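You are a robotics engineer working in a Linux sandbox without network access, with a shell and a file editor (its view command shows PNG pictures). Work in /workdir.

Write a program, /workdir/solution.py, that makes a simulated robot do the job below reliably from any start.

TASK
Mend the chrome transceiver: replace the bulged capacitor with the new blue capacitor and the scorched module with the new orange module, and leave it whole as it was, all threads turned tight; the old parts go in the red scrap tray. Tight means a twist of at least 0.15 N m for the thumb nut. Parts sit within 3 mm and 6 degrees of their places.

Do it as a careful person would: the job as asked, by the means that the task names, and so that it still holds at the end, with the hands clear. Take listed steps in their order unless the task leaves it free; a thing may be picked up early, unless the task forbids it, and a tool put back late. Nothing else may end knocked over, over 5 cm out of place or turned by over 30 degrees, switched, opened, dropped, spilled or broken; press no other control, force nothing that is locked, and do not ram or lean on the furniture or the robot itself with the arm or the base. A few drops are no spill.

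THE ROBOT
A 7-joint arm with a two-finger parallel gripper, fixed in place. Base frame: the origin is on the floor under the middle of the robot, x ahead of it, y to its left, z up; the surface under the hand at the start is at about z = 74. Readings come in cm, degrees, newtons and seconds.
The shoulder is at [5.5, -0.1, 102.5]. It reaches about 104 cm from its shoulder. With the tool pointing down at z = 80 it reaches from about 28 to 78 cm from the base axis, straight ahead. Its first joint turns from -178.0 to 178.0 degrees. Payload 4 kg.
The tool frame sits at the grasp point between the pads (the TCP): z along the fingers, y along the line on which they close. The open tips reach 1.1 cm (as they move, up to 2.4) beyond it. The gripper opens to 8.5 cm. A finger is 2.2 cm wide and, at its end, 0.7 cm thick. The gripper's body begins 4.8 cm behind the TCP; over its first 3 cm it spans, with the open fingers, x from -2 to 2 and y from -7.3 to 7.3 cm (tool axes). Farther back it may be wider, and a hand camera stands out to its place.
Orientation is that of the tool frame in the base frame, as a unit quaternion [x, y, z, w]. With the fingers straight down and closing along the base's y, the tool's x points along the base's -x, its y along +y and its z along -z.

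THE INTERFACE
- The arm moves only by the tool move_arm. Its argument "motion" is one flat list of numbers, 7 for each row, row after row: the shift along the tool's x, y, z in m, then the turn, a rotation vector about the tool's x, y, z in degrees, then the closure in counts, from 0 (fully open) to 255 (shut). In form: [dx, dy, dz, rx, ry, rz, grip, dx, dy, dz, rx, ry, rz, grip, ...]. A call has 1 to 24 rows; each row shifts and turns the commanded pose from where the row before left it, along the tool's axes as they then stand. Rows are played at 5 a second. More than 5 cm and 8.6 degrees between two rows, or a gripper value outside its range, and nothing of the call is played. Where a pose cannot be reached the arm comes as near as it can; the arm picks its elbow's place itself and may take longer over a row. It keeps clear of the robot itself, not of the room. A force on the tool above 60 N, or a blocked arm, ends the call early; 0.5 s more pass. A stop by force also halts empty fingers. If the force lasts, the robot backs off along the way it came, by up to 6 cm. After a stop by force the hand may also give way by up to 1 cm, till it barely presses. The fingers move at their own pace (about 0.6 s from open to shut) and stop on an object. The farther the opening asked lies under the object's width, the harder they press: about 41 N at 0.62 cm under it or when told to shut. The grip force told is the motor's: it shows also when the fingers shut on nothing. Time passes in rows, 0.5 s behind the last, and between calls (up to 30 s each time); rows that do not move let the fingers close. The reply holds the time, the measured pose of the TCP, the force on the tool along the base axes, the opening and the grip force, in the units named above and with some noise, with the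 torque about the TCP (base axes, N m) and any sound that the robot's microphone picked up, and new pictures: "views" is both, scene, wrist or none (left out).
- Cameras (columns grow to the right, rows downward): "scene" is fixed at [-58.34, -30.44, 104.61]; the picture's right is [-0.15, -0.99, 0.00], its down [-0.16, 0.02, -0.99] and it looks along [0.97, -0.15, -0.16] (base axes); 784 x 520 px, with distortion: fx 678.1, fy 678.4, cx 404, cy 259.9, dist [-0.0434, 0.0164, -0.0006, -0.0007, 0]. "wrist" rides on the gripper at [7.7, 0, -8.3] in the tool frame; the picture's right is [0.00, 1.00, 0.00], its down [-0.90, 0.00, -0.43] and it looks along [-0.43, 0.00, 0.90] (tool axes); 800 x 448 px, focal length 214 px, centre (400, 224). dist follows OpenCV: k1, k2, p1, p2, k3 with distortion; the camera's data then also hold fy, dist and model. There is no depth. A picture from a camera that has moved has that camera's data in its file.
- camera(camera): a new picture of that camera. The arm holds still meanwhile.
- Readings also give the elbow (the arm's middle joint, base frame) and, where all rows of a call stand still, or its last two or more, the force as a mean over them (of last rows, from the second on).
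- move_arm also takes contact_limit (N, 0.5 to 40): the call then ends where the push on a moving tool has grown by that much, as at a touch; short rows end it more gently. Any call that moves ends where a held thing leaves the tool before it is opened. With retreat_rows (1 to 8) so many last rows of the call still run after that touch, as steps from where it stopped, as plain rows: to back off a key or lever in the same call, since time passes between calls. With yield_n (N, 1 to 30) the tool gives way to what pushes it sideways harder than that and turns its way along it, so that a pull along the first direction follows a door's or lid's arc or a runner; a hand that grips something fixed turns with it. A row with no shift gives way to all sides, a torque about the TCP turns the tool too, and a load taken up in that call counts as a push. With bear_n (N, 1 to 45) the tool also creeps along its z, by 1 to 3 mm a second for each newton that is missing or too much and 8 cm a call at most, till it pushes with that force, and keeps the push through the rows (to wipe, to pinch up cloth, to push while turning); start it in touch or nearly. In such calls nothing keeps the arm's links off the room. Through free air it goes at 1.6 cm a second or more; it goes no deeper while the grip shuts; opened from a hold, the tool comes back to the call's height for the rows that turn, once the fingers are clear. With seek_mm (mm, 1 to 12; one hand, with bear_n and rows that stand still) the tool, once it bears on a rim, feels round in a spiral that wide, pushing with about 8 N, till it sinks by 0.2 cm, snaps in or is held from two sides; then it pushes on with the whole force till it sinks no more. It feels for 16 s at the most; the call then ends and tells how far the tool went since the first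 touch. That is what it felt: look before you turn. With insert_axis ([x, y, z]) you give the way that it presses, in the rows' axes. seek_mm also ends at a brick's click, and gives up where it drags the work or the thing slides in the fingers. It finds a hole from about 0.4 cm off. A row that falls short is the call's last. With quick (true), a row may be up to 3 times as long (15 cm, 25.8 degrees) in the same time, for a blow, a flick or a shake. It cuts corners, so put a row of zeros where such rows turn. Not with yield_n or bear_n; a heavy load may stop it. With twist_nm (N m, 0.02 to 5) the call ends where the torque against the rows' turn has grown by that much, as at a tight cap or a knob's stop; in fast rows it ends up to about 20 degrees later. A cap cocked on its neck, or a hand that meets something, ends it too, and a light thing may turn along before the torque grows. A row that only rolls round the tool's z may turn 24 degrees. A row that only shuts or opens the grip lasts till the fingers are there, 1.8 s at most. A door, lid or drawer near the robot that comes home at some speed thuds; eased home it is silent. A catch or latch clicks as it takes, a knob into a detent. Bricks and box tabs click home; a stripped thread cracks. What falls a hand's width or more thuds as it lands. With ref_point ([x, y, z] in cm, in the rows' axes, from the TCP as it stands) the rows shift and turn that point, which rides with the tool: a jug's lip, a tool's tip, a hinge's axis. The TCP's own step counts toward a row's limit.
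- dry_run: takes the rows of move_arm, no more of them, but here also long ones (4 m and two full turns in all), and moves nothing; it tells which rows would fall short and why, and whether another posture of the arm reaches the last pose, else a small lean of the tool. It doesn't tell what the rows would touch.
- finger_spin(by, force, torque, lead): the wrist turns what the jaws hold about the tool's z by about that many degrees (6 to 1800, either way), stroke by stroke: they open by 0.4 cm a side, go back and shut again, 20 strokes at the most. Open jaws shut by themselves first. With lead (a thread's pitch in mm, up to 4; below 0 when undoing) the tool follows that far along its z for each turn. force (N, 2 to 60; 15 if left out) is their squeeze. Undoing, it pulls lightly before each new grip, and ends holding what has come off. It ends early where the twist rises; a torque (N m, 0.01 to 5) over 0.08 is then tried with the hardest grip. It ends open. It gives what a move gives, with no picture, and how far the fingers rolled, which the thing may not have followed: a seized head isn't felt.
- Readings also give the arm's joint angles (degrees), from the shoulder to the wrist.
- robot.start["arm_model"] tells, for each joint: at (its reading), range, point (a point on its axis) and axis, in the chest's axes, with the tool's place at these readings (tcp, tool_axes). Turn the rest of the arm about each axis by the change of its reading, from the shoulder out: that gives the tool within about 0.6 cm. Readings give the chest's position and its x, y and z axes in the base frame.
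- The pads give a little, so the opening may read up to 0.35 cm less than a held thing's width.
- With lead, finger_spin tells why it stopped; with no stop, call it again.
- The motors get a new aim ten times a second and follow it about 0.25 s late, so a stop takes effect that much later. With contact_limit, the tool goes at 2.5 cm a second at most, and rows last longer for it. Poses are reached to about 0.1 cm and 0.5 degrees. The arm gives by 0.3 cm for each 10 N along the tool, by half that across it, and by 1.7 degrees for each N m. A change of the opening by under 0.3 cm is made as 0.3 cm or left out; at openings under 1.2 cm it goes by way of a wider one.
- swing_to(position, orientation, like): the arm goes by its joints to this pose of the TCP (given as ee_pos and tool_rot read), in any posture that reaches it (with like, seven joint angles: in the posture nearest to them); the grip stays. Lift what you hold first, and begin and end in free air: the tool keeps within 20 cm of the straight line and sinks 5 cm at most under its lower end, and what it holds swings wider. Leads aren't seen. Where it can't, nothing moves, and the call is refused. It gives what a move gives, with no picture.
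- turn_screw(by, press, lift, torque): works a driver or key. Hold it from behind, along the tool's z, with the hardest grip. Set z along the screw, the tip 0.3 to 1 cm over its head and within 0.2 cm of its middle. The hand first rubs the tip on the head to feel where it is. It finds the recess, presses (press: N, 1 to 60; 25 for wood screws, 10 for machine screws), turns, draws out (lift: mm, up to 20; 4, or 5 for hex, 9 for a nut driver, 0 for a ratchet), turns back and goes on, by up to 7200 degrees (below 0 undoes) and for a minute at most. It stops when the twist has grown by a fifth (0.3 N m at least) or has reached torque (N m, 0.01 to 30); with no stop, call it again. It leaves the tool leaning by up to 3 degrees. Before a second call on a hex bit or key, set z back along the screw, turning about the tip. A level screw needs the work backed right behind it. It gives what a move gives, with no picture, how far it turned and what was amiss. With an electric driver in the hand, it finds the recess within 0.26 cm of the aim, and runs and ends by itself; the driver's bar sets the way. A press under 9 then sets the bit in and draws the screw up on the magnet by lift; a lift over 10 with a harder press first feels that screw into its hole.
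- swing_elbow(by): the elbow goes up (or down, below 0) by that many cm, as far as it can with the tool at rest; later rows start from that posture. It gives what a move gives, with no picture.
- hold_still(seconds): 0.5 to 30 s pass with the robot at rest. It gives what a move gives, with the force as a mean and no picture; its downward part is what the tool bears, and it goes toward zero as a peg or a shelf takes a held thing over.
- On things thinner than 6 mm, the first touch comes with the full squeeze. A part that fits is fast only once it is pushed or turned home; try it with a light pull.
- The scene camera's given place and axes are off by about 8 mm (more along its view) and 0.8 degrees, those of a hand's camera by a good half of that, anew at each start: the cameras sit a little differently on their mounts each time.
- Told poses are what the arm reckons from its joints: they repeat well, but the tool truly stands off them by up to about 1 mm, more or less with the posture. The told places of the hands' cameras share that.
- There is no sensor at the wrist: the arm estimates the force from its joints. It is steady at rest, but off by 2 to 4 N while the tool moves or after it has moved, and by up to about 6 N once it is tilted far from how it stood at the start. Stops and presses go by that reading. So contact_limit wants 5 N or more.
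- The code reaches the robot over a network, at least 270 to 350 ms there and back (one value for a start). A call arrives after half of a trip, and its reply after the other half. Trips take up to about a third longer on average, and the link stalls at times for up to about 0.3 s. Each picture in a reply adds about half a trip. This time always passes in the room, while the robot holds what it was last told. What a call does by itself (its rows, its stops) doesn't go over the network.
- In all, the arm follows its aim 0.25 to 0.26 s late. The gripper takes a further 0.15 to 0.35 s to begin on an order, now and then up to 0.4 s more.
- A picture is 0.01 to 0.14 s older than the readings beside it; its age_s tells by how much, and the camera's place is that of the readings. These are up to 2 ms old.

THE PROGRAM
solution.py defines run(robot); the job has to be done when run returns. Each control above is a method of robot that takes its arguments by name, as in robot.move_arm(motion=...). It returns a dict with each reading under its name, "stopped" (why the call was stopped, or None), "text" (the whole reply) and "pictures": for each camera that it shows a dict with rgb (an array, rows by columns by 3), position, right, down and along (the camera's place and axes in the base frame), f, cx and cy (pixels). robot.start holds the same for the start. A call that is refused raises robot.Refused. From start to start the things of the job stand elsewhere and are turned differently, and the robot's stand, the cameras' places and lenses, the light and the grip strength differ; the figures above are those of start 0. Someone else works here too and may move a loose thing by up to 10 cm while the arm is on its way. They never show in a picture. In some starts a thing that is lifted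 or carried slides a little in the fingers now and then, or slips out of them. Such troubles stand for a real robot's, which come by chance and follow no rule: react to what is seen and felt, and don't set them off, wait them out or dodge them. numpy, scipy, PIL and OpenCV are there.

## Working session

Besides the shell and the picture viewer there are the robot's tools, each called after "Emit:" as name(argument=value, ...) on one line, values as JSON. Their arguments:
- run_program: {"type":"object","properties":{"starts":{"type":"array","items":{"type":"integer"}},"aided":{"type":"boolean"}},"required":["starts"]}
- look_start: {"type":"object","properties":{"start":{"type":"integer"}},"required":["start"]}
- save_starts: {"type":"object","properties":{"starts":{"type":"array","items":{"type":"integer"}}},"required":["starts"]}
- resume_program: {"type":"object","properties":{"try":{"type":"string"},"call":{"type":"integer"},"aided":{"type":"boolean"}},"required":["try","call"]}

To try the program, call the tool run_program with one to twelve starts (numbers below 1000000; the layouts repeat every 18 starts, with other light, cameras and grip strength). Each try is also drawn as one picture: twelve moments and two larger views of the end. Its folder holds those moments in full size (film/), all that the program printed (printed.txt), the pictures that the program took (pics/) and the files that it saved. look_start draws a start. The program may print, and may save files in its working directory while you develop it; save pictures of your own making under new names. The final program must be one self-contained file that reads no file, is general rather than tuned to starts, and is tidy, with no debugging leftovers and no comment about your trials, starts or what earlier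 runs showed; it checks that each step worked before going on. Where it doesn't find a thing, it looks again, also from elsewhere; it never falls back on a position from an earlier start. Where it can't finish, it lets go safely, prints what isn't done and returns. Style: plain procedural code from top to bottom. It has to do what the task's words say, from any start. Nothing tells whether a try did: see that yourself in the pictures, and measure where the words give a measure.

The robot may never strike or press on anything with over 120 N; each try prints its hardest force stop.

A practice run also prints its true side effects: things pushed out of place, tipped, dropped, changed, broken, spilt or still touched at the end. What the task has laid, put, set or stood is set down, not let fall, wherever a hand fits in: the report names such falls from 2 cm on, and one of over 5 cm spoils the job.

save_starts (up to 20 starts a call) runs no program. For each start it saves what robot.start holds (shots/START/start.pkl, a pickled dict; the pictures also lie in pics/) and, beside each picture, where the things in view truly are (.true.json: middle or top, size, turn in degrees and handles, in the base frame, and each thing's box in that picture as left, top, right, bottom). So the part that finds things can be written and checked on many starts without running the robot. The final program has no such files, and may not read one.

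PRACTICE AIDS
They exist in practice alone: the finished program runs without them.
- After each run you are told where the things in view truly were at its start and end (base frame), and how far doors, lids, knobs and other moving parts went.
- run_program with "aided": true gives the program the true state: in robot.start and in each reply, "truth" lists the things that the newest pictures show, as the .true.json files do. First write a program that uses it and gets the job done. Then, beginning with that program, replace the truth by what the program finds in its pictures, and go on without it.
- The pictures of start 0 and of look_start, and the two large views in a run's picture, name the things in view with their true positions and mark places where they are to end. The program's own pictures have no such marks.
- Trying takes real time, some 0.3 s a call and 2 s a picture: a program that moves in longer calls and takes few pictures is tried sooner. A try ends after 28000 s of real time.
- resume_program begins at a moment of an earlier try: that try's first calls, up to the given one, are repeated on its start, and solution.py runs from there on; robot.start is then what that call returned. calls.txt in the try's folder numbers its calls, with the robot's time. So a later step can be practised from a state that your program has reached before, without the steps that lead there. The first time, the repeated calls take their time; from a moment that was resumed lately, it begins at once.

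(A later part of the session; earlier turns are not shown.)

```bash
cd /workdir && cat src/d_plan.py
```

```text
# ---------------------------------------------------------------- room for the hand and the parts

def hand_points(opening):
    """Points on the outside of the hand, in the tool frame."""
    half = opening / 2
    tip = np.interp(opening, [3, 4, 6, FULL_OPENING], [2.4, 2.26, 1.9, 1.1])
    slabs = [(-1.1, 1.1, (half, half + 0.7), tip), (-1.9, 1.9, (half + 1, half + 2, half + 3), -2.2),
             (-1.9, 1.9, (half + 4,), -4.5), (-2, 2, (6.9,), -7), (-2, 2, (0, 2, 4.3), -4.8)]
    slabs += [(-1.1, 1.1, (half, half + 0.7, half + 1.35), z) for z in (tip - 0.5, 0.5, -0.6, -1.7)]
    slabs += [(-5.4, 0, (0, 1.6), z) for z in (-8.3, -12)] + [(6, 9.6, (0, 1.4), z) for z in (-8, -11.6)]
    slabs += [(-3.7, 3.7, (0, 3), z) for z in (-10, -14, -19, -24)] + [(0, 8, (0, 4.5), -13.7)]
    return np.array([(x, side * y, z) for back, front, ys, z in slabs
                     for x in np.linspace(back, front, 5) for y in ys for side in (-1, 1)])


def walls_of(frame, length, width, height, wall):
    return ([(frame @ pose(side * (length - wall) / 2), wall, width, height) for side in (-1, 1)]
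            + [(frame @ pose(0, side * (width - wall) / 2), length, wall, height) for side in (-1, 1)])


def boxes_of(name, frame):
    """A loose thing as upright boxes: (pose, length, width, height)."""
    if name == "tray":
        return walls_of(frame, *TRAY, 0.6)
    if is_upright(frame):
        return [(frame, *PARTS[name].size)] + ([(frame, *HANDLE)] if name == "cover" else [])
    level = pose(yaw=yaw_of(frame))
    points = carried(inv(level) @ frame, solid_of(name))
    low, high = points.min(axis=0), points.max(axis=0)
    return [(level @ pose(*(low + high)[:2] / 2, low[2]), *(high - low))]


def obstacles(leave_out=None):
    """All that the hand must keep clear of, as boxes."""
    boxes = [(S.chassis @ pose(0, -(CHASSIS[1] + KNOBS) / 2), CHASSIS[0] - 3, KNOBS, 4.5), *S.fixtures]
    boxes += [(S.chassis @ pose(PARTS[name].seat[0]), 1.4, 1.4, 7.4) for name in NUTS]
    if "cover" in S.seated:
        boxes.append((S.chassis, *CHASSIS))
    else:
        boxes += walls_of(S.chassis, *OPEN_CHASSIS, 0.4) + [(S.chassis, *OPEN_CHASSIS[:2], BOARD)]
        boxes += [(at_height(seat_of("speaker"), BENCH) @ pose(side * 4.1), 1.0, 1.0, 5.0) for side in (-1, 1)]
        boxes += [(seat_of("can"), 4.9, 4.1, 0.5), (seat_of("new capacitor"), 2.2, 2.2, 0.5)]
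    for name, frame in places().items():
        if name != leave_out:
            boxes += boxes_of(name, frame)
    return boxes


def clearance(points, boxes):
    """The least distance from the points to the boxes, each taken as standing on the bench."""
    least = np.inf
    for frame, length, width, height in boxes:
        local = carried(inv(frame), points)
        out = np.column_stack([abs(local[:, 0]) - length / 2, abs(local[:, 1]) - width / 2, local[:, 2] - height])
        least = min(least, (norm(np.maximum(out, 0), axis=1) + np.minimum(out.max(axis=1), 0)).min())
    return least


def hand_room(goal, opening, boxes):
    """How much room the hand has at goal; below zero it would touch something or can't get there."""
    if posture(goal) is None or posture(at_height(goal, CRUISE)) is None:
        return -9.0
    points = carried(goal, hand_points(opening))
    behind = (BEHIND + BEHIND_SLOPE * (points[:, 2] - BENCH) - points[:, 1]).min()
    return min(clearance(points, boxes), behind, 5 * (points[:, 2].min() - BENCH))


def upright_grasps(name, frame):
    """Grasps of a standing part. That of no cost is the one for putting it in."""
    part = PARTS[name]
    turns = range(0, 360, 15 if is_round(name) else 90 if name.endswith(("module", "can")) else 180)
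    offsets = [(0, 0)] if is_round(name) else product((0, 0.8, -0.8), (0, 0.5))
    for (aside, higher), turn, tilt in product(offsets, turns, (0, -12, 12, -24, 24, -36, 36)):
        crosswise = not is_round(name) and turn % 180 == 90
        goal = frame @ pose(yaw=turn) @ hand_pose(aside, 0, part.hold - 1.4 + higher, 0, tilt) @ pose(z=-1.4)
        cost = abs(tilt) / 150 + (abs(aside) + higher) / 8 + 0.01 * crosswise
        yield Grasp(goal, part.size[0] if crosswise else part.pinch, cost and cost + 0.4, pose())


def tip_pose(x, lift, yaw, tilt):
    """The tool with the middle of its fingertips at x, and their lower corners at the height lift."""
    return hand_pose(x, 0, lift + 1.1 * np.sin(np.radians(abs(tilt))), yaw, tilt) @ pose(z=-FINGERTIP)


def plain_grasps(name, frame):
    """Grasps by which a part is moved just as it lies; one that is askew to it may turn it a little."""
    if name == "cover":
        yield from (Grasp(frame @ hand_pose(0, 0, PARTS[name].hold, yaw), PARTS[name].pinch, PLAIN, pose()) for yaw in (0, 180))
        return
    box, length, width, height = boxes_of(name, frame)[0]
    way = pose() if is_upright(frame) else resting(name, frame)
    shifts, lifts = np.linspace(-1, 1, 5) * (2 if length > 6 else 1), np.arange(max(height - 2.4, 0.25), height - 0.7, 0.3)
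    for turn, tilt, shift, lift in product(range(0, 360, 15), (0, -15, 15, -30, 30), shifts, lifts):
        along, across = (width, length) if 45 < turn % 180 < 135 else (length, width)
        askew = np.radians(abs((turn + 45) % 90 - 45)) * (is_lying(frame) or not is_round(name))
        span = across * np.cos(askew) + min(along, across + 1) * np.sin(askew)
        rolls_out = is_round(name) and is_lying(frame) and not 45 < turn % 180 < 135 and lift > width / 2 - 0.3
        if across < 6 and askew < 0.6 and not rolls_out:
            cost = PLAIN + askew + abs(tilt) / 150 + abs(shift) / along + abs(height - 2.1 - lift) / 3 + 0.2 * (across > along)
            yield Grasp(box @ pose(yaw=turn) @ tip_pose(shift, lift, 0, tilt), span, cost, way)


def righting_grasps(name, frame):
    """Slanting grasps that leave room to set a tipped part down a quarter turn nearer to upright."""
    box, length, width, height = boxes_of(name, frame)[0]
    for turn in range(0, 360, 30 if is_round(name) and not is_lying(frame) else 90):
        side = box @ pose(yaw=turn)
        if is_lying(frame) and side[:3, 0] @ frame[:3, 2] > -0.5:
            continue
        along, across = (width, length) if turn % 180 == 90 else (length, width)
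        after = pose() if is_lying(frame) else resting(name, pose(tilt=90) @ inv(side) @ frame)
        for (yaw, tilt), lift in product(((180, -28), (180, -35), (180, -42), (0, 45)), (0.25, 0.5)):
            x = min(along / 2, 1.2) - 0.35 - 1.1 * np.cos(np.radians(tilt))
            cost = 0.2 + abs(abs(tilt) - 38) / 100 + lift / 2 + tilt / 900
            yield Grasp(side @ tip_pose(x, lift + max(height - 3, 0), yaw, tilt), across, cost, after)


def toppling_grasps(name, frame):
    """Grasps by which a tipped flat part is set down leaning so far that it sinks onto its foot."""
    if is_lying(frame):
        leaning = resting(name, pose(roll=45 * np.sign(frame[2, 1])))
        yield from (grasp._replace(cost=grasp.cost - 0.7, way=leaning) for grasp in plain_grasps(name, frame) if grasp.cost < 1.2)
        return
    box, _, width, _ = boxes_of(name, frame)[0]
    for turn, tilt in product((0, 180), (50, 56, 62)):
        side = box @ pose(yaw=turn)
        leaning = pose(-3) @ resting(name, pose(tilt=112) @ inv(side) @ frame)
        yield Grasp(side @ tip_pose(-1.2, 0.25, 0, tilt), width, 0.3 + abs(tilt - 56) / 100, leaning)


def useful_grasps(name, frame):
    """The grasps that bring a part nearer to where it belongs."""
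    if is_upright(frame):
        return upright_grasps(name, frame)
    if name.startswith("old"):
        return plain_grasps(name, frame)
    return toppling_grasps(name, frame) if name == "speaker" else righting_grasps(name, frame)


def best_grasp(name, frame, grasps, play_rooms):
    """The grasp with the most room, and its opening.

    It lies across the last one if it can, which sets a part straight, and differs from those that failed.
    """
    boxes, best = obstacles(name), (-np.inf, None, None)
    for grasp, play_room in product(sorted(grasps, key=lambda grasp: grasp.cost), play_rooms):
        opening = min(grasp.width + play_room, FULL_OPENING)
        merit = 0.1 * play_room - grasp.cost - 0.15 * abs(grasp.goal[:3, 1] @ S.pinched_along.get(name, np.zeros(3)))
        merit -= 0.4 * sum(abs(goal[:3, 1] @ grasp.goal[:3, 1]) > 0.9 and goal[:3, 2] @ grasp.goal[:3, 2] > 0.98 for goal in S.missed)
        room = hand_room(grasp.goal, opening, boxes) if merit + 0.8 > best[0] else -9.0
        if room > -0.1:
            merit += min(room, 0.8) - abs(posture(grasp.goal)[6]) / 2000
            turns_it = 0 < grasp.cost < PLAIN and not is_upright(frame)
            if merit > best[0] and not (turns_it and free_spot(name, inv(grasp.goal) @ frame, opening + 0.5, grasp.way) is None):
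                best = merit, grasp, opening
    if best[1] is None:
        raise Mishap(f"the hand has no room to take the {name}")
    return best[1:]


def room_map(boxes):
    """For each cell of the bench map, how far it is from the nearest box or anything else but bare bench."""
    free = S.bare.astype(np.uint8)
    for frame, length, width, _ in boxes + [(S.place["tray"], *TRAY), (S.chassis, *CHASSIS)]:
        fill_hull(free, (carried(frame, rectangle(length, width, 0))[:, :2] - MAP_CORNER) / MAP_CELL)
    return cv2.distanceTransform(np.pad(free, 1), cv2.DIST_L2, 5)[1:-1, 1:-1] * MAP_CELL


def footprint(name, z=0.0):
    length, width, _ = PARTS[name].size
    return np.array([(x * length / 2, y * width / 2, z) for x in np.linspace(-1, 1, 7) for y in np.linspace(-1, 1, 7)])


def free_spot(name, grasp, opening, way):
    """Where a part that sits in the hand as grasp tells can rest in that way, with room to take it again."""
    width = PARTS[name].size[1]
    kept = [box for other, frame in S.kept_for.items() if other != name for box in boxes_of(other, frame)]
    for margin, boxes in ((1.0, obstacles(name) + kept), (0.4, obstacles(name) + kept), (0.4, obstacles(name))):
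        rooms = room_map(boxes)
        rows, columns = np.nonzero(rooms[::2, ::2] > width / 2 + margin - 0.5)
        spots = MAP_CORNER + 2 * MAP_CELL * np.column_stack([columns, rows])
        options = []
        for yaw in range(0, 360, 90 if name in ("cover", "speaker", "can") else 30):
            cells = (spots[:, None] + carried(pose(yaw=yaw), footprint(name))[:, :2] - MAP_CORNER) / MAP_CELL
            cells = np.clip(cells.round().astype(int), 0, np.array(rooms.shape[::-1]) - 1)
            room = rooms[cells[..., 1], cells[..., 0]].min(axis=1)
            turn = norm(turn_between(S.aim, pose(yaw=yaw) @ way @ inv(grasp)))
            merit = np.minimum(room, 3.0) - 0.05 * norm(spots - S.chassis[:2, 3], axis=1) - turn / 150
            options += [(merit[index], *spots[index], yaw) for index in np.nonzero(room > margin)[0]]
        for _, x, y, yaw in sorted(options, reverse=True):
            frame = pose(x, y, BENCH, yaw) @ way
            if x < LOOKOUT[0][0] + 4 or hand_room(frame @ inv(grasp), opening, boxes) < margin:
                continue
            if any(cost <= (0 if is_upright(way) else 0.5) and hand_room(goal, pinch + 1.2, boxes) > margin
                   for goal, pinch, cost, _ in useful_grasps(name, frame)):
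                return frame
    return None


def tray_spot(name):
    """Where in the tray to stand the held part, clear of the rim and of what is there."""
    boxes, best = obstacles(), (-np.inf, None)
    body = np.vstack([footprint(name), footprint(name, PARTS[name].size[2])])
    for tilt, x, y, yaw in product((0, 12, -12, 24, -24), np.arange(-3.5, 3.6), (-1.5, 0, 1.5), range(0, 360, 30)):
        frame = S.place["tray"] @ pose(x, y, TRAY_FLOOR + abs(tilt) / 45, yaw, tilt) @ S.way
        goal = frame @ inv(S.grasp)
        ease = 0.05 * abs(x) - abs(tilt) / 40 - norm(turn_between(S.aim, goal)) / 600
        if ease + 1.2 > best[0]:
            room = min(clearance(carried(frame, body), boxes), hand_room(goal, S.held_width + 0.8, boxes), 1.2)
            if room > 0.2:
                best = best_of([best, (ease + room, frame)])
    if best[1] is None:
        raise Mishap("the tray is out of reach")
    return best[1]


def in_tray(name):
    return over_tray(middle_of(name, S.place[name])[:2])
```

```bash
cd /workdir && cat src/e_job.py
```

```text
# ---------------------------------------------------------------- taking and putting parts

def approach(goal, opening, feel_from=3.5, short_by=0.25):
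    """Bring the open fingers down round a part."""
    open_to(opening)
    travel(at_height(goal, CRUISE))
    move(at_height(goal, min(goal[2, 3] + feel_from, CRUISE)))
    if lower(goal, 0.0, step=0.4) > short_by:
        raise Mishap("the fingers came down on something")


def grip(name, frame, width):
    """Shut the fingers on the part that rests at frame. Its width is a number, or the least and the most."""
    found = shut()
    if not np.min(width) - 0.35 < found < np.max(width) + 0.35:
        open_to(found + 1.0)
        raise Mishap(f"the fingers did not get the {name}")
    if is_round(name) and is_upright(frame):
        frame = pose(*frame[:3, 3], yaw_of(tool()) + 180)
    S.held, S.held_width, S.grasp, S.way = name, found, inv(tool()) @ frame, pose()
    S.place.pop(name, None)
    S.seated.discard(name)


def let_go(play_room=1.0):
    """Open the fingers and go up; a finger that lies under the part is drawn out first."""
    S.pinched_along[S.held] = S.aim[:3, 1]
    open_to(S.held_width + play_room)
    if abs(S.aim[2, 1]) > 0.5:
        move(S.aim @ pose(z=-3), step=0.4)
    rise()


def seat_grasp(name):
    return seat_of(name) @ hand_pose(0, 0, PARTS[name].hold, 0)


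def take_out(name):
    """Lift a part from its seat in the transceiver."""
    find_chassis()
    part = PARTS[name]
    approach(seat_grasp(name), part.pinch + 1.0)
    grip(name, seat_of(name), part.pinch)
    move(raised(S.aim, part.lead_in + 0.6), step=0.3)
    rise()


def feel_top(top):
    """Feel with the shut fingertips for the top of what is under the hand. Gives how far over top it lies."""
    goal = at_height(S.aim, top + FINGERTIP)
    shut()
    move(raised(goal, 1.8))
    height = lower(raised(goal, -0.6), 0.6 + 0.2) - 0.6
    rise()
    return height


def check_can():
    """The can looks the same from above either way up, so feel whether it is open on top."""
    frame = S.place["can"]
    travel(hand_pose(*frame[:2, 3], CRUISE, yaw_of(frame) % 180))
    if feel_top(frame[2, 3] + PARTS["can"].size[2]) < -0.4:
        S.place["can"] = turned_over("can", frame, pose(roll=180))


def seize(name, frame, grasps, rough=False):
    """Pick up a loose part by the best of the grasps, which it gives. With rough, its pose is not well known."""
    grasp, opening = best_grasp(name, frame, grasps, (3.0, 2.0, 1.2, 0.6) if rough else (1.2, 0.6))
    if grasp.cost > 0:
        S.missed.append(grasp.goal)
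    if rough or grasp.cost >= PLAIN:
        approach(grasp.goal, opening, feel_from=8, short_by=1.2)
        grip(name, raised(frame, tool()[2, 3] - grasp.goal[2, 3]), (THINNEST, opening))
        start = S.aim
        if not move(raised(start, 3), step=0.2, contact_limit=7):
            move(start, step=0.2, contact_limit=7)
            S.place[name] = frame
            let_go()
            raise Mishap(f"the {name} is caught")
    else:
        approach(grasp.goal, opening)
        grip(name, frame, grasp.width)
    S.way, S.missed = grasp.way, []
    rise()
    return grasp


def take_up(name):
    """Pick a part from the bench. Tells whether it now sits in the hand as it must for putting it in."""
    find_chassis()
    locate(name)
    if name == "can" and name in S.tumbled and is_upright(S.place[name]):
        check_can()
    frame = S.place[name]
    return seize(name, frame, [*useful_grasps(name, frame), *plain_grasps(name, frame)]).cost == 0


def recover(name):
    """Find a part that has fallen, and take it in hand unless it can be measured where it lies."""
    frame = find_fallen_cover() if name == "cover" else find_change(name)
    if frame is None:
        return locate(name)
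    spot = middle_of(name, frame)[:2]
    on_bench = clearance(np.array([[*spot, BENCH]]), [(S.chassis, *CHASSIS)]) > 0
    if name != "cover" and (on_bench or len(S.missed) % 4 == 3):
        measured = measure(name, spot, 4.5) if on_bench else None
        measured = find(name) if measured is None else measured
        if measured is not None:
            return remember(name, measured)
    seize(name, frame, plain_grasps(name, frame), rough=True)


def set_down(name, frame, slack=1.2):
    """Stand the held part at frame, feeling for what is under it."""
    goal = frame @ inv(S.grasp)
    travel(at_height(goal, CRUISE))
    move(raised(goal, 3.5))
    if lower(raised(goal, -0.8), 0.8 + slack) > 0.8 + slack:
        S.fixtures.append(boxes_of(name, frame)[0])
        raise Mishap(f"something is in the way of the {name}")
    S.place[name] = frame
    let_go()


def park(name):
    """Set the held part down on a free piece of the bench."""
    frame = free_spot(name, S.grasp, S.held_width + 1.0, S.way)
    if frame is None:
        raise Stuck(f"there is no free place for the {name}")
    set_down(name, frame)
    S.kept_for.pop(name, None)


def over_seat(name):
    """The tool pose that puts the held part into its seat, the way round that suits the arm."""
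    for turn in (0, 180):
        goal = seat_of(name) @ pose(yaw=turn) @ inv(S.grasp)
        if posture(at_height(goal, CRUISE), FULL_STRETCH) is not None:
            return goal
    raise Mishap(f"the seat of the {name} is out of reach")


def touch_seat(name, goal):
    """Bring the held part down towards goal till it touches. Gives the height that is left."""
    move(raised(goal, PARTS[name].lead_in + 1.0))
    left = lower(raised(goal, -0.6), 0.6 + PARTS[name].rests) - 0.6
    if left < -0.4:
        raise Mishap(f"the seat of the {name} is not where it was")
    return left


def insert(name):
    """Lower the held part into its seat, feeling round for it where the part stops short."""
    goal, rests = over_seat(name), PARTS[name].rests
    travel(at_height(goal, CRUISE))
    for shift in AIMS:
        if touch_seat(name, goal @ pose(*shift)) < rests:
            return
        feel_in(9)
        if tool()[2, 3] - goal[2, 3] < rests + SLIDE:
            return
        move(raised(S.aim, 1.0), step=0.3)
    raise Mishap(f"the {name} does not go in")


def snap_in(name):
    """Push the held part into its socket till it is heard to snap home."""
    goal, S.snapped = over_seat(name), False
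    travel(at_height(goal, CRUISE))
    for shift in AIMS[:2]:
        touch_seat(name, goal @ pose(*shift))
        for _ in range(3):
            if S.snapped or not feel_in(22):
                break
        if S.snapped:
            return
        move(raised(S.aim, 1.0), step=0.3)
    raise Mishap(f"the {name} does not snap in")


def sits_home(name):
    """Feel whether the part under the hand is all the way down in its seat."""
    return abs(feel_top(seat_of(name)[2, 3] + (HANDLE if name == "cover" else PARTS[name].size)[2])) < 0.3


def spin(by, torque, lead):
    S.held = None
    text = note(S.robot.finger_spin(by=by, torque=torque, lead=lead, force=20))["text"]
    S.aim = tool()
    S.grip = int(round(254 * (1 - S.reply["width"] / FULL_OPENING)))
    return text


def unscrew(name):
    """Turn a nut off its stud and lift it."""
    part = PARTS[name]
    for rounds in range(6):
        find_chassis()
        approach(raised(seat_grasp(name), min(0.2 * rounds, 0.4)), part.pinch + 1.3)
        if "come off" in spin(-900, 1.0, -PITCH):
            grip(name, at_height(seat_of(name), S.aim[2, 3] - part.hold), part.pinch)
            rise()
            return
    raise Mishap(f"the {name} does not come off")


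def screw_down(name):
    """Turn the nut that is between the fingers down till the twist has risen. Tells whether it did."""
    for rounds in range(5):
        if rounds:
            find_chassis()
            approach(raised(seat_grasp(name), max(0.4 - 0.2 * rounds, 0)), PARTS[name].pinch + 1.3)
        tight = "rose to the torque" in spin(900, TIGHT, PITCH)
        rise()
        if tight:
            return True
    return False


# ---------------------------------------------------------------- the job

def persist(step, *arguments):
    """Do a step, and begin it afresh after a mishap."""
    for _ in range(10):
        try:
            rise()
            if S.fallen:
                recover(S.fallen)
                S.fallen = None
            return step(*arguments)
        except Mishap as mishap:
            print(f"{mishap}: trying again")
    raise Stuck("a step failed again and again: " + " ".join([step.__name__, *arguments]))


def keep_room():
    """Set room aside on the bench for the large parts."""
    for name in ("cover", "speaker", "can"):
        frame = free_spot(name, inv(seat_grasp(name)) @ seat_of(name), PARTS[name].pinch + 1.0, pose())
        if frame is not None:
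            S.kept_for[name] = frame


def stand_up(name):
    """See that a part stands upright on the bench."""
    for _ in range(6):
        if S.held != name:
            locate(name)
            if is_upright(S.place[name]):
                return
            take_up(name)
        park(name)
    raise Mishap(f"the {name} does not stand")


def lay_aside(name):
    """Move a part from the transceiver to the bench."""
    if name in S.seated:
        unscrew(name) if name in NUTS else take_out(name)
    if S.held == name:
        park(name)
    locate(name)


def discard(name):
    """Move an old part from its socket into the scrap tray."""
    locate("tray")
    fell, S.tumbled = name in S.tumbled, S.tumbled - {name}
    if name in S.seated:
        take_out(name)
    elif S.held != name and (fell or not in_tray(name)):
        take_up(name)
    if S.held == name:
        set_down(name, tray_spot(name))
    locate("tray")
    if not in_tray(name):
        locate(name)
    if not in_tray(name):
        raise Mishap(f"the {name} is not in the tray")
    S.done.add(name)


def fetch(name):
    """Get a part into the hand with a fresh, straight grip, by way of a free place where it is hard to take."""
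    if name in S.seated:
        unscrew(name) if name in NUTS else take_out(name)
    for _ in range(8):
        if S.held == name:
            park(name)
        if take_up(name):
            return
    raise Mishap(f"the {name} cannot be taken straight")


def install(name):
    """Fit a part from the bench into the transceiver, and check that it is home."""
    fetch(name)
    snap_in(name) if name in LATCHED else insert(name)
    S.seated.add(name)
    if name not in NUTS:
        let_go(0.8)
    elif not screw_down(name):
        raise Mishap(f"the {name} does not get tight")
    if name not in LATCHED and not sits_home(name):
        raise Mishap(f"the {name} is not home")
    S.done.add(name)


def mend():
    persist(find_transceiver)
    persist(survey)
    keep_room()
    persist(stand_up, "new capacitor")
    for name in (*NUTS, "cover", "speaker", "can"):
        persist(lay_aside, name)
    for kind in ("capacitor", "module"):
        persist(discard, "old " + kind)
        persist(install, "new " + kind)
    for name in ("can", "speaker", "cover", *NUTS):
        persist(install, name)


def withdraw():
    """Set down what is still in the hand, and move the hand clear."""
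    if S.held:
        try:
            park(S.held)
        except (Mishap, Stuck):
            if S.held:
                lower(at_height(S.aim, BENCH + FINGERTIP), np.inf)
                let_go()
    rise(CRUISE + 4)


def run(robot):
    S.robot, S.reply = robot, robot.start
    S.world, S.mount, S.gains = np.eye(4), np.eye(4), np.ones(3, np.float32)
    S.shoulder = np.array(robot.start["chest position"]) + robot.start["arm_model"]["point"][1]
    S.aim, S.grip, S.held, S.fallen, S.snapped = tool(), 0, None, None, False
    S.place, S.kept_for, S.pinched_along, S.fixtures, S.missed, S.tumbled, S.done = {}, {}, {}, [], [], set(), set()
    S.seated = {name for name in PARTS if not name.startswith("new")}
    try:
        mend()
    except Stuck as trouble:
        print("Giving up:", trouble)
    try:
        withdraw()
    except Mishap as mishap:
        print(mishap)
    for name in PARTS:
        if name not in S.done:
            print(f"Not done: the {name} is not", "in the scrap tray" if name.startswith("old") else "fitted and checked")
```

```bash
cd /workdir && cat src/y_dev.py src/z_tail.py; cat seg.sh exp.py sc.py ev.py; cat t9.py; nproc; ls runs | tail -30
```

```text
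# ---- dev: truth logging and stand-ins
import pickle, time
def lean_of(frame): return np.degrees(np.arccos(np.clip(abs(frame[2, 2]), 0, 1)))
def tip_of(frame): return np.degrees(np.arccos(np.clip(frame[2, 2], -1, 1)))
TN={'right nut':'thumb nut','left nut':'thumb nut','cover':'chrome cover','speaker':'loudspeaker','can':'screening can','old capacitor':'bulged capacitor','new capacitor':'blue capacitor','old module':'scorched module','new module':'orange module','tray':'red scrap tray','chassis':'transceiver chassis'}
LOG=open('log.txt','w',buffering=1)
def log(*a): LOG.write(' '.join(map(str,a))+'\n')
def show(F): return '%.2f %.2f %.2f yaw %.1f'%(*F[:3,3],yaw_of(F))
TRUTH=[None]; SHOTS=[]; TAG=['']
def truth_of(name,near):
    c=[(norm(carried(inv(S.world),np.array(t['centre']))-near),t) for t in TRUTH[0] or [] if t['name']==TN[name] and 'centre' in t]
    if not c: return None,None
    t=min(c,key=lambda a:a[0])[1]
    return carried(inv(S.world),np.array(t['centre'])),t
def versus(name,F):
    m=carried(F,np.array([0,-0.71,3.7])) if name=='chassis' else carried(F,np.array([0,0,2.2])) if name=='cover' else middle_of(name,F)
    c,t=truth_of(name,m)
    if c is None: return 'no truth'
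    return 'err %.2f %.2f %.2f dyaw %.1f tilt %s/%.0f'%(*(m-c),(yaw_of(S.world@F)-t['yaw']+45)%90-45,t['tilt'],tip_of(F))
_snap=snap
def snap():
    v=_snap(); TRUTH[0]=S.reply.get('truth')
    import inspect
    tag='/'.join([f.function for f in inspect.stack()[1:6] if f.function not in('g','look','find','persist','<genexpr>','<listcomp>')][:3])
    SHOTS.append(dict(tag=tag,name=TAG[0],tool=tool(),world=S.world,truth=TRUTH[0],width=S.reply['width'],time=S.reply['time_s'],call=S.robot.n,pic={k:v for k,v in S.reply['pictures']['wrist'].items() if k!='rgb'},
        state={k:(dict(x) if isinstance(x,dict) else set(x) if isinstance(x,set) else x) for k,x in vars(S).items() if k not in('robot','reply','bare','earlier')}))
    pickle.dump(SHOTS,open('shots.pkl','wb'))
    if hasattr(S,'bare'): np.save('bare.npy',S.bare)
    return v
_sight,_search,_fit=sight,search,fit_outline
def search(view,name,*a,**k):
    r=_search(view,name,*a,**k); log('      search',name,'%.2f'%r[0],show(r[1]),'t%.0f'%tip_of(r[1])); return r
def fit_outline(views,name,*a,**k):
    r=_fit(views,name,*a,**k); log('      fit',name,'%.2f'%r[1],show(r[0]),'t%.0f'%tip_of(r[0])); return r
_locate,_fc=locate,find_chassis
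def locate(name):
    TAG[0]=name; _locate(name)
def find_chassis():
    old=S.chassis; v=_fc(); log('   chassis',show(S.chassis),'moved %.2f'%gap_between(old,S.chassis),versus('chassis',S.chassis)); return v
def hand_log(name,when):
    TAG[0]=name; snap(); F=tool()@S.grasp
    m=carried(F,np.array([0,0,2.2])) if name=='cover' else middle_of(name,F); c,t=truth_of(name,m)
    if c is None: log('   inhand',when,name,'not seen'); return np.zeros(3)
    d=tool()[:3,:3].T@(c-m); log('   inhand',when,name,np.round(d,2),'tilt %s/%.0f'%(t['tilt'],tip_of(F)),'dyaw %.1f'%((yaw_of(S.world@F)-t['yaw']+45)%90-45),'w',S.reply['width']); return d
_travel=travel
def travel(goal):
    if S.held and S.lifted!=id(S.grasp) and TRUTH[0]: rise(); hand_log(S.held,'lifted'); S.lifted=id(S.grasp)
    import inspect
    f=inspect.stack()[1].function
    if FAULTS and S.held and f in('set_down','insert','snap_in'): drop(goal,f)
    _travel(goal)
    if S.held and TRUTH[0] and inspect.stack()[1].function in('insert','snap_in'): hand_log(S.held,'hover')
S.lifted=None
_lower=lower
def lower(goal,*a,**k):
    import inspect
    r=_lower(goal,*a,**k); f=inspect.stack()[1].function
    if f in('feel_top','touch_seat'): log('   '+f,TAG[0],'%.2f'%(r-0.6))
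    if f=='set_down': log('   '+f,TAG[0],'%.2f'%(r-0.8))
    return r
_feel=feel_in
def feel_in(force):
    z=tool()[2,3]; t=S.reply['time_s']; r=_feel(force)
    log('   feel_in',S.held,r,'snap' if S.snapped and S.held in LATCHED else '','sank %.2f left %.2f %.0fs'%(z-tool()[2,3],(tool()@S.grasp)[2,3]-seat_of(S.held)[2,3],S.reply['time_s']-t))
    if TRUTH[0]: hand_log(S.held,'felt')
    return r
_fit_tr,_ffc,_cot=find_change,find_fallen_cover,colour_on_top
def find_change(name):
    TAG[0]=name; F=_fit_tr(name); log('   locate-in',name,*(['none'] if F is None else [show(F),versus(name,F)])); return F
_rem=remember
def remember(name,F):
    old=S.place.get(name); _rem(name,F); F=S.place[name]
    log('   locate',name,show(F),'moved %.1f'%(-1 if old is None else norm(middle_of(name,F)-middle_of(name,old))),versus(name,F))
def find_fallen_cover():
    F=_ffc(); log('   locate-in cover',show(F),versus('cover',F)); return F
def colour_on_top(view,name,F):
    r=_cot(view,name,F); log('      colour',name,'%.2f'%r,'t%.0f'%tip_of(F)); return r
FAULTS=0.0
DROPPED=set(); RNG=[]
def drop(goal,f):
    name=S.held
    if not RNG: RNG.append(np.random.default_rng(int(abs(sum(S.robot.start['ee_pos']))*100+S.robot.start['pictures']['wrist']['rgb'].sum())))
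    g=RNG[0]; key=(name,f=='set_down')
    if key in DROPPED: return
    DROPPED.add(key)
    if g.random()>FAULTS: return
    fall(name,goal,f,g)
def fall(name,goal,f,g):
    rise(); share=g.uniform(0,1); way=goal[:3,3]-S.aim[:3,3]; way[2]=0
    low=f=='test' and g.random()<0.3
    if low: share=0 if name.startswith('old') else 1
    mid=pose(*(way*share))@S.aim
    if low and share: mid=goal
    if name not in('cover','speaker','can') and not low: mid=mid@pose(tilt=g.uniform(-15,15))
    if posture(mid) is None: return
    _travel(mid); step=mid[:3,:3].T@way/norm(way)*g.uniform(0,1.2)*g.integers(2)/100
    if low:
        step=step*0; move(at_height(S.aim,min(CRUISE,seat_grasp(name)[2,3]+PARTS[name].lead_in+g.uniform(0.7,4)))); mid=S.aim
    log('!! DROP',name,f,'share %.2f'%share,show(mid))
    S.robot.move_arm(motion=[float(x) for _ in range(4) for x in [*step,0,0,0,max(0,int(254*(1-(S.held_width+2)/FULL_OPENING)))]])
    play([[0]*6]*5)

SCENARIO=['speaker','old capacitor','can','old module','new module','right nut','new capacitor','cover']
def scenario():
    persist(find_transceiver); persist(survey); keep_room(); persist(stand_up,"new capacitor")
    for name in (*NUTS,"cover","speaker","can"): persist(lay_aside,name)
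    g=np.random.default_rng(int(S.robot.start['pictures']['wrist']['rgb'].sum()))
    for name in SCENARIO:
        try:
            if name.startswith('old'):
                persist(take_out,name); goal=at_height(S.place['tray']@pose(yaw=0)@inv(S.grasp),CRUISE); goal[:3,:3]=S.aim[:3,:3]
            else:
                persist(fetch,name); goal=at_height(over_seat(name),CRUISE)
            try: fall(name,goal,'test',g)
            except Mishap: pass
            if name.startswith('old'): persist(discard,name)
            else: persist(fetch,name); hand_log(name,'again'); persist(park,name)
            log('!! RESULT',name,'ok')
        except Stuck as e:
            log('!! RESULT',name,'FAILED',e); print('FAILED',name); S.fallen=None
            if S.held: withdraw()
            S.missed=[]; S.gone=getattr(S,'gone',[])+[name]
if SCENARIO:
    mend=scenario
    import builtins
    def print(*a,**k):
        if a[0] in('sim','FAILED') or 'Error' in str(a[0]): builtins.print(*a,**k)

# ---- dev logging
import traceback
class Spy:
    def __init__(s,r): s.r=r; s.n=0; s.start=r.start; s.Refused=r.Refused
    def __getattr__(s,k):
        f=getattr(s.r,k)
        def g(**kw):
            try: r=f(**kw)
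            except s.Refused as e: log('!! REFUSED',k,str(e)[:200],np.round(kw.get('like',[])),S.reply['joint angles']); raise
            s.n+=1
            ex=[l[:160] for l in r['text'].split('\n') if not l.startswith(('chest','elbow','joint','tool_rot','time','ee_pos','contact_f','wrist_t','width','grasp','mean','stopped in row','stops so','truth','picture'))]
            if 'ee_pos' in r:
                T=pose(*r['ee_pos']); T[:3,:3]=Rotation.from_quat(r['tool_rot']).as_matrix(); T=inv(S.world)@T
                o={a:b for a,b in kw.items() if a not in('motion','position','orientation','like')}
                log('%4d %6.1f %-5s %6.2f %6.2f %6.2f y%4.0f l%3.0f w%.2f F%s'%(s.n,r['time_s'],k[:5],*T[:3,3],np.degrees(np.arctan2(T[1,0],T[0,0])),lean_of(T),r['width'],np.round(S.world[:3,:3].T@r['contact_force']).astype(int)),'q3=%d'%r['joint angles'][2],o or '','STOP' if r['stopped'] else '',*ex)
            return r
        return g
def _wrap(n):
    f=globals()[n]
    def g(*a,**k):
        if a and isinstance(a[0],str): TAG[0]=a[0]
        log('>>',n,*[x for x in a if isinstance(x,str)]); t=time.process_time()
        try: return f(*a,**k)
        except (Mishap,Stuck) as e: log('!!',n,e); raise
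        finally:
            if time.process_time()-t>3 and n in('free_spot','best_grasp'): log('   cpu',n,round(time.process_time()-t,1))
    g.__name__=n; globals()[n]=g
for _n in 'take_out take_up park discard insert snap_in unscrew screw_down stand_up free_spot install lay_aside find_transceiver survey recover seize'.split(): _wrap(_n)
_run=run
def run(robot):
    t=time.time()
    try: _run(Spy(robot))
    except Exception: log(traceback.format_exc()); print(traceback.format_exc()[-600:])
    print('sim',S.reply['time_s'],'real',round(time.time()-t),'cpu',round(time.process_time()))
seg () 
{ 
    awk -v a=$2 -v b=$3 '/^ *[0-9]+ +[0-9.]+ /{n=$1} n>=a&&n<=b' runs/$1/log.txt | grep -v "^      " | sed "s/ q3=[-0-9]*//; s/{'views': 'wrist'}/pic/; s/contact_limit/cl/" | cut -c1-${4:-170}
}
# exp.py run call body.py : dev build + restored state + body
import sys,pickle,subprocess,numpy as np,base64,zlib
from ds import *
r,call,body=sys.argv[1],int(sys.argv[2]),sys.argv[3]
s=[s for s in shots(r) if s['call']==call][0]
st=dict(s['state']); st['bare']=np.load(f'runs/{r}/bare.npy')
subprocess.run(['./build.sh'])
open('solution.py','a').write(f'''

import base64,zlib
STATE=pickle.loads(zlib.decompress(base64.b64decode({base64.b64encode(zlib.compress(pickle.dumps(st)))!r})))
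{open(body).read()}
def _run(robot):
    for k,x in STATE.items(): setattr(S,k,x)
    S.robot,S.reply=robot,robot.start; S.lifted=id(S.grasp)
    body()
''')
import sys,re
# compact view of drop episodes
for r in sys.argv[1:]:
    print('==',r); on=False; t=''; last=None; rep=0
    for l in open(f'runs/{r}/log.txt'):
        m=re.match(r' *(\d+) +([\d.]+) ',l)
        if m: t=m.group(1); continue
        l=l.rstrip()
        if l.startswith('!! DROP'): on=True; buf=[]
        if not on or l.startswith('      ') or l.startswith('   chassis') or 'inhand' in l or l.startswith('   set_down'): continue
        if l.startswith('>>') and not any(k in l for k in('XX',)): continue
        if l.startswith('!!') and not l.startswith(('!! DROP','!! RESULT')):
            msg=l.split(' ',2)[2]
            if msg==last: continue
            last=msg; l='!! '+msg
        else: last=None
        buf.append(t+' '+l[:125])
        if l.startswith('!! RESULT'):
            on=False
            if 'FAILED' in l: print('\n'.join(buf[:12]+buf[-1:]))
            else: print(buf[0][:40],'ok',sum('!!' in b for b in buf)-2,'mishaps')
import sys,re,numpy as np
for r in sys.argv[1:]:
    print('==',r); t=''
    for l in open(f'runs/{r}/log.txt'):
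        m=re.match(r' *(\d+) +([\d.]+) ',l)
        if m: t=m.group(1)
        if 'inhand' in l:
            m=re.search(r'\[(.*)\] tilt (\d+)/(\d+) dyaw (\S+)',l)
            if not m: print(t,l.strip()); continue
            d=np.array(m.group(1).split(),float)
            if np.abs(d).max()>0.22 or abs(int(m.group(2))-int(m.group(3)))>3 or (abs(float(m.group(4)))>2.5 and not('nut' in l or 'capac' in l)): print(t,l.strip())
        elif l.startswith('!!') and not any(k in l for k in('stand_up',)): print(t,l.strip())
        elif l.startswith(('   locate','   chassis')):
            m=re.search(r'moved (\S+) err (\S+) (\S+) (\S+)',l)
            if not m or float(m.group(1))>0.6 or max(abs(float(x)) for x in m.groups()[1:])>0.22: print(t,l.strip())
        elif 'leant' in l or 'thud' in l: print(l.strip()[:200])
from vt import *
import sys
VERB='-v' in sys.argv
_settle=settle; _search=search
OUT=[]
def settle(views,name,kind,frame):
    r=_settle(views,name,kind,frame); OUT.append('%s/t%.0f %.2f+%.2f'%(kind[:8],tip_of(frame),LAST[0],r[1])); return r
LAST=[0]
_bo=best_of
def best_of(m):
    r=_bo(m); LAST[0]=r[0]; return r
import vt; vt.settle=settle; vt.best_of=best_of
def tmid(truth,name,near):
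    c=[(norm(carried(inv(S.world),np.array(t['centre']))-near),t) for t in truth or [] if t['name']==TN[name] and 'centre' in t]
    if not c: return None,None
    t=min(c,key=lambda a:a[0])[1]
    return carried(inv(S.world),np.array(t['centre'])),t
for r in [a for a in sys.argv[1:] if a[0]!='-']:
    L=shots(r); seen=set()
    for a,b in zip(L,L[1:]):
        if not(a['tag'].startswith('measure') and b['tag'].startswith('measure') and a['name']==b['name'] and b['call']-a['call']<=3): continue
        name=a['name']; va=load(a); vb=load(b)
        if name not in S.place: continue
        if camera_of(vb)[0,3]-camera_of(va)[0,3]<5: continue
        spot=middle_of(name,S.place[name])[:2]
        key=(name,*np.round(spot))
        if key in seen: continue
        seen.add(key); OUT.clear(); t0=time.process_time()
        sc,F=sight(va,name,spot,12)
        if sc<0.4: print(r,a['call'],name,'no sight %.2f'%sc); continue
        F=pose_in([va,vb],name,middle_of(name,F)[:2])
        if F is None: print(r,a['call'],name,'NONE %.2f'%sc,OUT); continue
        m=carried(F,np.array([0,0,2.2])) if name=='cover' else middle_of(name,F); c,t=tmid(b['truth'],name,m)
        col=''
        if name.startswith('new') and is_upright(F): col='col %.2f'%max(colour_on_top(v,name,F) for v in (va,vb))
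        bad=c is None or abs(m-c).max()>0.2 or abs(t['tilt']-tip_of(F))>15 or (col and float(col[4:])>0.14)
        if bad or VERB or (len(OUT)>1 and 'nut' in name): print(r,a['call'],name,'BAD' if bad else 'ok',None if c is None else m-c,t and t['tilt'],'%.0f'%tip_of(F),col,OUT,'%.1fs'%(time.process_time()-t0))
2
026_start12
026_start14
026_start17
026_start19
026_start20
026_start21
026_start22
026_start23
026_start25
026_start26
026_start5
027_start1
027_start2
027_start3
027_start4
027_start5
027_start6
027_start7
027_start8
028_start1
028_start10
028_start11
028_start12
028_start13
028_start2
028_start3
028_start4
028_start7
028_start9
029_start12
```

```bash
cd /workdir && cat sub.py; cat b0.py; cat runs/029_start12/log.txt | cut -c1-220 | tail -20; . seg.sh; seg 028_start12 54 66 230
```

```text
def sub(p,*pairs):
    p='/workdir/src/'+p; s=open(p).read()
    for a,b in pairs:
        assert s.count(a)==1,(p,a,s.count(a))
        s=s.replace(a,b)
    open(p,'w').write(s)
def between(p,a,b,new):
    p='/workdir/src/'+p; s=open(p).read(); i=s.index(a); j=s.index(b,i) if b else len(s)
    open(p,'w').write(s[:i]+new+s[j:])
def body():
    S.aim=tool(); log('J',S.reply['joint angles'], posture(tool(),80))
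    F=free_spot(S.held,S.grasp,S.held_width+1,S.way); g=at_height(F@inv(S.grasp),CRUISE); log('goal',show(g),lean_of(g),posture(g))
    for g in [g,hand_pose(*S.aim[:2,3],CRUISE+4,90), hand_pose(0,-10,CRUISE+4,90),hand_pose(*S.aim[:2,3],CRUISE+10,90)]:
        log('try',posture(g,FULL_STRETCH), swing(g))
J [-17.9, 54.7, 0.9, 63.3, 43.3, 73.2, 66.6] [np.float64(-18.084883037019043), np.float64(55.58943167268344), 0.0, np.float64(61.55506049684574), np.float64(43.75149494196064), np.float64(74.42046616326208), np.float64(6
>> free_spot new capacitor
goal -15.96 1.40 89.00 yaw -119.9 47.9113661928851 [np.float64(-22.1550787534187), np.float64(40.95136987176238), 0.0, np.float64(100.42469383833291), np.float64(83.40445904125514), np.float64(36.5545884660804), np.float
!! REFUSED swing_to it found no way there; nothing moved [ -22.   41.    0.  100.   83.   37. -123.] [-17.9, 54.7, 0.9, 63.3, 43.3, 73.2, 66.6]
try [np.float64(-22.1550787534187), np.float64(40.95136987176238), 0.0, np.float64(100.42469383833291), np.float64(83.40445904125514), np.float64(36.5545884660804), np.float64(-123.2478152151257)] False
!! REFUSED swing_to it found no way there; nothing moved [-37.  51.   0.  48.  -0.  81.  -8.] [-17.9, 54.7, 0.9, 63.3, 43.3, 73.2, 66.6]
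try [np.float64(-36.97607413688246), np.float64(50.933144430266225), 0.0, np.float64(48.34501434873658), np.float64(-6.3611093629270335e-15), np.float64(80.72184122099719), np.float64(-8.111012649469794)] False
   1  148.2 swing  -0.04 -10.02  92.97 y  90 l  0 w1.77 F[ 1  1 -2] q3=0  
try [np.float64(-54.94920985830315), np.float64(35.03574209331964), 0.0, np.float64(79.42388425682664), np.float64(3.1805546814635168e-15), np.float64(65.54037364985372), np.float64(9.862123071950908)] True
   2  150.9 swing -18.08   1.11  99.01 y  90 l  0 w1.77 F[ 3  0 -1] q3=0  
try [np.float64(-36.97607413688246), np.float64(50.060936815751354), 0.0, np.float64(39.13077018220311), np.float64(-5.565970692561154e-15), np.float64(90.80829300204552), np.float64(-8.111012649469796)] True
  54  139.6 move_ -17.94   1.05  76.77 y-160 l 42 w1.80 F[ 0  2 -1]  
  55  141.0 move_ -17.97   1.06  88.97 y-160 l 42 w1.80 F[-2  0  0]  
>> park new capacitor
>> free_spot new capacitor
  56  142.7 move_ -18.03   1.06  88.98 y-159 l 42 w1.80 F[-1  0  0] pic 
   inhand lifted new capacitor [ 0.14 -0.03 -0.25] tilt 90/90 dyaw 0.3 w 1.8
!! park a place was out of reach
!! stand_up a place was out of reach
>> stand_up new capacitor
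>> park new capacitor
>> free_spot new capacitor
!! park a place was out of reach
!! stand_up a place was out of reach
>> stand_up new capacitor
>> park new capacitor
>> free_spot new capacitor
!! park a place was out of reach
!! stand_up a place was out of reach
>> stand_up new capacitor
>> park new capacitor
>> free_spot new capacitor
!! park a place was out of reach
!! stand_up a place was out of reach
>> stand_up new capacitor
>> park new capacitor
>> free_spot new capacitor
!! park a place was out of reach
!! stand_up a place was out of reach
>> stand_up new capacitor
>> park new capacitor
>> free_spot new capacitor
!! park a place was out of reach
!! stand_up a place was out of reach
>> stand_up new capacitor
>> park new capacitor
>> free_spot new capacitor
!! park a place was out of reach
!! stand_up a place was out of reach
>> stand_up new capacitor
>> park new capacitor
>> free_spot new capacitor
!! park a place was out of reach
!! stand_up a place was out of reach
>> stand_up new capacitor
>> park new capacitor
>> free_spot new capacitor
!! park a place was out of reach
!! stand_up a place was out of reach
>> stand_up new capacitor
>> park new capacitor
>> free_spot new capacitor
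!! park a place was out of reach
!! stand_up a place was out of reach
>> park new capacitor
>> free_spot new capacitor
!! park a place was out of reach
  57  169.9 move_ -17.86   1.08  84.17 y-159 l 42 w1.77 F[0 0 0] {'cl': 6} 
  58  175.5 move_ -17.81   1.11  79.48 y-159 l 42 w1.77 F[-2 -1 -1] {'cl': 6} 
  59  179.3 move_ -17.79   1.14  76.65 y-159 l 42 w1.77 F[ 1 -1  2] {'cl': 6} 
  60  180.5 move_ -17.81   1.15  76.64 y-160 l 42 w1.77 F[ 2 -1  5] {'cl': 6} 
  61  182.3 move_ -17.81   1.15  76.64 y-160 l 42 w2.84 F[1 0 0]  
  62  183.7 move_ -17.92   1.10  88.62 y-159 l 42 w2.84 F[ 1 -1 -3]  
  63  184.8 move_ -17.88   1.07  93.04 y-160 l 42 w2.84 F[ 1  0 -2]  
```

```bash
cd /workdir && . seg.sh; seg 028_start1 215 275 150
```

```text
 215  899.1 move_ -15.04 -21.06  88.96 y  90 l  6 w0.00 F[-1  0  1] pic 
 216  902.1 swing  -5.00 -21.08  88.95 y  90 l  6 w0.00 F[-1 -1  0]  
 217  903.2 move_  -5.04 -21.07  88.95 y  90 l  6 w0.00 F[-1 -1  0] pic 
   locate speaker -10.02 -14.31 75.70 yaw 151.0 moved 0.0 err -0.15 0.02 0.05 dyaw -0.0 tilt 180/180
>> seize speaker
 218  906.4 move_  -5.03 -21.06  88.95 y  90 l  6 w5.64 F[-1 -1  0]  
 219  910.3 swing  -8.96 -14.85  89.06 y -29 l 30 w5.64 F[-1  1  1]  
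 220  911.3 move_  -8.96 -14.93  84.85 y -29 l 30 w5.64 F[ 0 -2  0]  
 221  916.1 move_  -9.00 -14.85  76.83 y -29 l 30 w5.64 F[ 0 -1  1] {'cl': 6} 
 222  918.0 move_  -8.98 -14.85  76.86 y -29 l 30 w4.40 F[ 0 -1  4]  
 223  921.8 move_  -9.01 -14.84  79.75 y -29 l 30 w4.40 F[-1  0 -1] {'cl': 7} 
 224  923.4 move_  -9.01 -14.90  88.93 y -29 l 30 w4.40 F[0 0 0]  
>> park speaker
>> free_spot speaker
 225  926.6 move_  -9.04 -14.88  88.89 y -29 l 30 w4.40 F[ 0  0 -1] pic 
   inhand lifted speaker [ 0.15 -0.02 -0.05] tilt 180/180 dyaw -0.0 w 4.4
 226  934.1 swing -26.59 -15.04  89.01 y-119 l 30 w4.40 F[-2  1  0]  
 227  935.2 move_ -26.58 -15.05  80.38 y-119 l 30 w4.40 F[-2 -1  0]  
 228  940.1 move_ -26.58 -15.12  76.89 y-119 l 30 w4.40 F[-2 -1  1] {'cl': 6} STOP
   set_down speaker -0.02
 229  941.5 move_ -26.57 -15.12  76.89 y-119 l 30 w5.41 F[-2 -1  1]  
 230  942.9 move_ -26.54 -15.07  89.03 y-119 l 30 w5.41 F[-2  0  1]  
>> take_up speaker
 231  947.1 swing   0.09  -6.83  92.94 y  90 l  6 w5.41 F[-1 -1  1]  
 232  948.2 move_   0.06  -6.83  92.94 y  90 l  6 w5.41 F[-1 -1  1] pic 
   chassis -0.01 -0.05 74.00 yaw -0.0 moved 0.04 err -0.18 -0.02 -0.00 dyaw -0.0 tilt 0/0
 233  952.3 swing -31.02 -20.79  89.01 y  90 l  6 w5.41 F[-2 -1  0]  
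 234  953.5 move_ -31.00 -20.77  89.02 y  90 l  6 w5.41 F[-2 -1  0] pic 
 235  956.1 swing -21.27 -20.90  89.02 y  90 l  6 w5.41 F[-1 -1  0]  
 236  957.3 move_ -21.32 -20.90  89.00 y  90 l  6 w5.41 F[-2 -1  0] pic 
   locate speaker -26.19 -14.14 75.70 yaw 61.0 moved 0.2 err -0.13 -0.02 0.05 dyaw -0.0 tilt 180/180
>> seize speaker
>> free_spot speaker
>> free_spot speaker
>> free_spot speaker
 237  959.8 move_ -21.32 -20.90  89.00 y  90 l  6 w5.68 F[-2  0  0]  
 238  970.1 swing -24.72 -11.42  88.96 y-119 l 50 w5.68 F[ 0 -1 -2]  
 239  971.3 move_ -24.74 -11.42  80.12 y-119 l 50 w5.68 F[-1  0 -1]  
 240  973.9 move_ -24.70 -11.46  76.58 y-119 l 50 w5.68 F[-1 -2  0] {'cl': 6} 
 241  975.8 move_ -24.69 -11.44  76.60 y-119 l 50 w4.40 F[-2 -1 -1]  
 242  977.1 move_ -24.69 -11.48  88.96 y-119 l 50 w4.40 F[-3 -2 -1]  
>> park speaker
>> free_spot speaker
 243  978.4 move_ -24.69 -11.45  88.94 y-119 l 50 w4.40 F[-1 -1  0] pic 
   inhand lifted speaker [ 0.01 -0.08 -0.  ] tilt 180/180 dyaw -0.0 w 4.4
 244  984.0 swing -24.72 -12.44  89.21 y 175 l 27 w2.81 F[0 0 0]  STOP heard: thud stopped: the held thing left the tool; the commanded pose is now th
!! park the arm met something on its way
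>> park speaker
>> free_spot speaker
 245  988.7 swing  -9.81 -14.97  88.99 y 180 l 62 w0.00 F[-5  0  2]  
!! park the speaker slipped out of the fingers
>> recover speaker
 246  991.8 swing   0.01  -6.80  92.90 y  90 l  6 w0.00 F[-1  0  0]  
 247  992.9 move_   0.01  -6.80  92.90 y  90 l  6 w0.00 F[-1  0  0] pic 
   locate-in speaker -24.68 -12.28 75.70 yaw 174.0 err -0.11 0.07 0.05 dyaw -1.0 tilt 180/180
 248 1000.9 swing -29.73 -19.08  88.96 y  90 l  6 w0.00 F[0 0 1]  
 249 1002.1 move_ -29.70 -19.05  88.97 y  90 l  6 w0.00 F[0 0 1] pic 
 250 1004.7 swing -19.68 -19.04  89.02 y  90 l  6 w0.00 F[-2  0  1]  
 251 1005.9 move_ -19.68 -19.04  89.01 y  90 l  6 w0.00 F[-2  0  1] pic 
   locate speaker -24.70 -12.34 75.70 yaw 175.1 moved 15.1 err -0.13 0.01 0.05 dyaw 0.0 tilt 180/180
>> take_up speaker
 252 1009.9 swing   0.05  -6.83  92.95 y  90 l  6 w0.00 F[0 0 0]  
 253 1011.0 move_  -0.02  -6.83  92.95 y  90 l  6 w0.00 F[-1 -1  0] pic 
   chassis 0.03 -0.06 74.00 yaw -0.0 moved 0.04 err -0.14 -0.03 -0.00 dyaw -0.1 tilt 0/0
 254 1014.9 swing -29.67 -19.15  88.98 y  90 l  6 w0.00 F[-1  0  1]  
 255 1016.1 move_ -29.65 -19.13  88.97 y  90 l  6 w0.00 F[-1  0  1] pic 
 256 1018.6 swing -19.65 -19.09  89.04 y  90 l  6 w0.00 F[-1 -1  1]  
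 257 1019.8 move_ -19.70 -19.08  89.01 y  90 l  6 w0.00 F[-1 -1  1] pic 
   locate speaker -24.70 -12.35 75.70 yaw 175.1 moved 0.0 err -0.13 -0.00 0.05 dyaw 0.1 tilt 180/180
>> seize speaker
 258 1024.4 move_ -19.70 -19.08  89.01 y  90 l  6 w5.08 F[-1 -1  1]  
 259 1029.9 swing -24.64 -12.36  89.05 y 175 l  0 w5.08 F[-1 -1  0]  
 260 1030.8 move_ -24.70 -12.39  84.65 y 175 l  0 w5.08 F[-1 -1  0]  
 261 1035.6 move_ -24.71 -12.37  76.65 y 175 l  0 w5.08 F[-1  0  0] {'cl': 6} 
 262 1037.5 move_ -24.70 -12.39  76.66 y 175 l  0 w4.40 F[-1  0  1]  
 263 1041.3 move_ -24.68 -12.41  79.68 y 175 l  0 w4.40 F[-2 -2  0] {'cl': 7} 
 264 1042.6 move_ -24.71 -12.36  89.01 y 175 l  0 w4.40 F[-2 -1 -1]  
>> park speaker
>> free_spot speaker
   cpu free_spot 8.4
!! park there is no free place for the speaker
!! RESULT speaker FAILED there is no free place for the speaker
>> park speaker
>> free_spot speaker
   cpu free_spot 8.8
!! park there is no free place for the speaker
 265 1065.5 move_ -24.73 -12.33  84.16 y 175 l  0 w3.28 F[-1 -1  0] {'cl': 6} STOP
 266 1067.1 move_ -24.72 -12.34  84.15 y 175 l  0 w5.41 F[-1 -1  0]  
 267 1068.3 move_ -24.74 -12.32  89.03 y 175 l  0 w5.41 F[-2 -1  0]  
 268 1069.2 move_ -24.68 -12.37  93.03 y 175 l  0 w5.41 F[-1 -1  0]  
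>> take_out old capacitor
 269 1072.8 swing   0.04  -6.83  92.92 y  90 l  6 w5.41 F[-1  0  0]  
 270 1074.0 move_   0.04  -6.83  92.92 y  90 l  6 w5.41 F[-1  0  0] pic 
   chassis -0.01 -0.06 74.00 yaw -0.1 moved 0.04 err -0.18 -0.02 -0.00 dyaw -0.1 tilt 0/0
 271 1075.8 move_   0.04  -6.83  92.92 y  90 l  6 w2.81 F[-1  0  0]  
 272 1081.0 swing  -4.16   1.16  89.02 y 180 l  0 w2.81 F[-1 -1  0]  
 273 1082.2 move_  -4.10   1.19  82.25 y 180 l  0 w2.81 F[-2  0  1]  
 274 1084.8 move_  -4.11   1.18  78.76 y 180 l  0 w2.81 F[-1 -1  0] {'cl': 6} 
 275 1086.2 move_  -4.11   1.15  78.75 y 180 l  0 w1.80 F[-1 -2  1]   heard: pop
```

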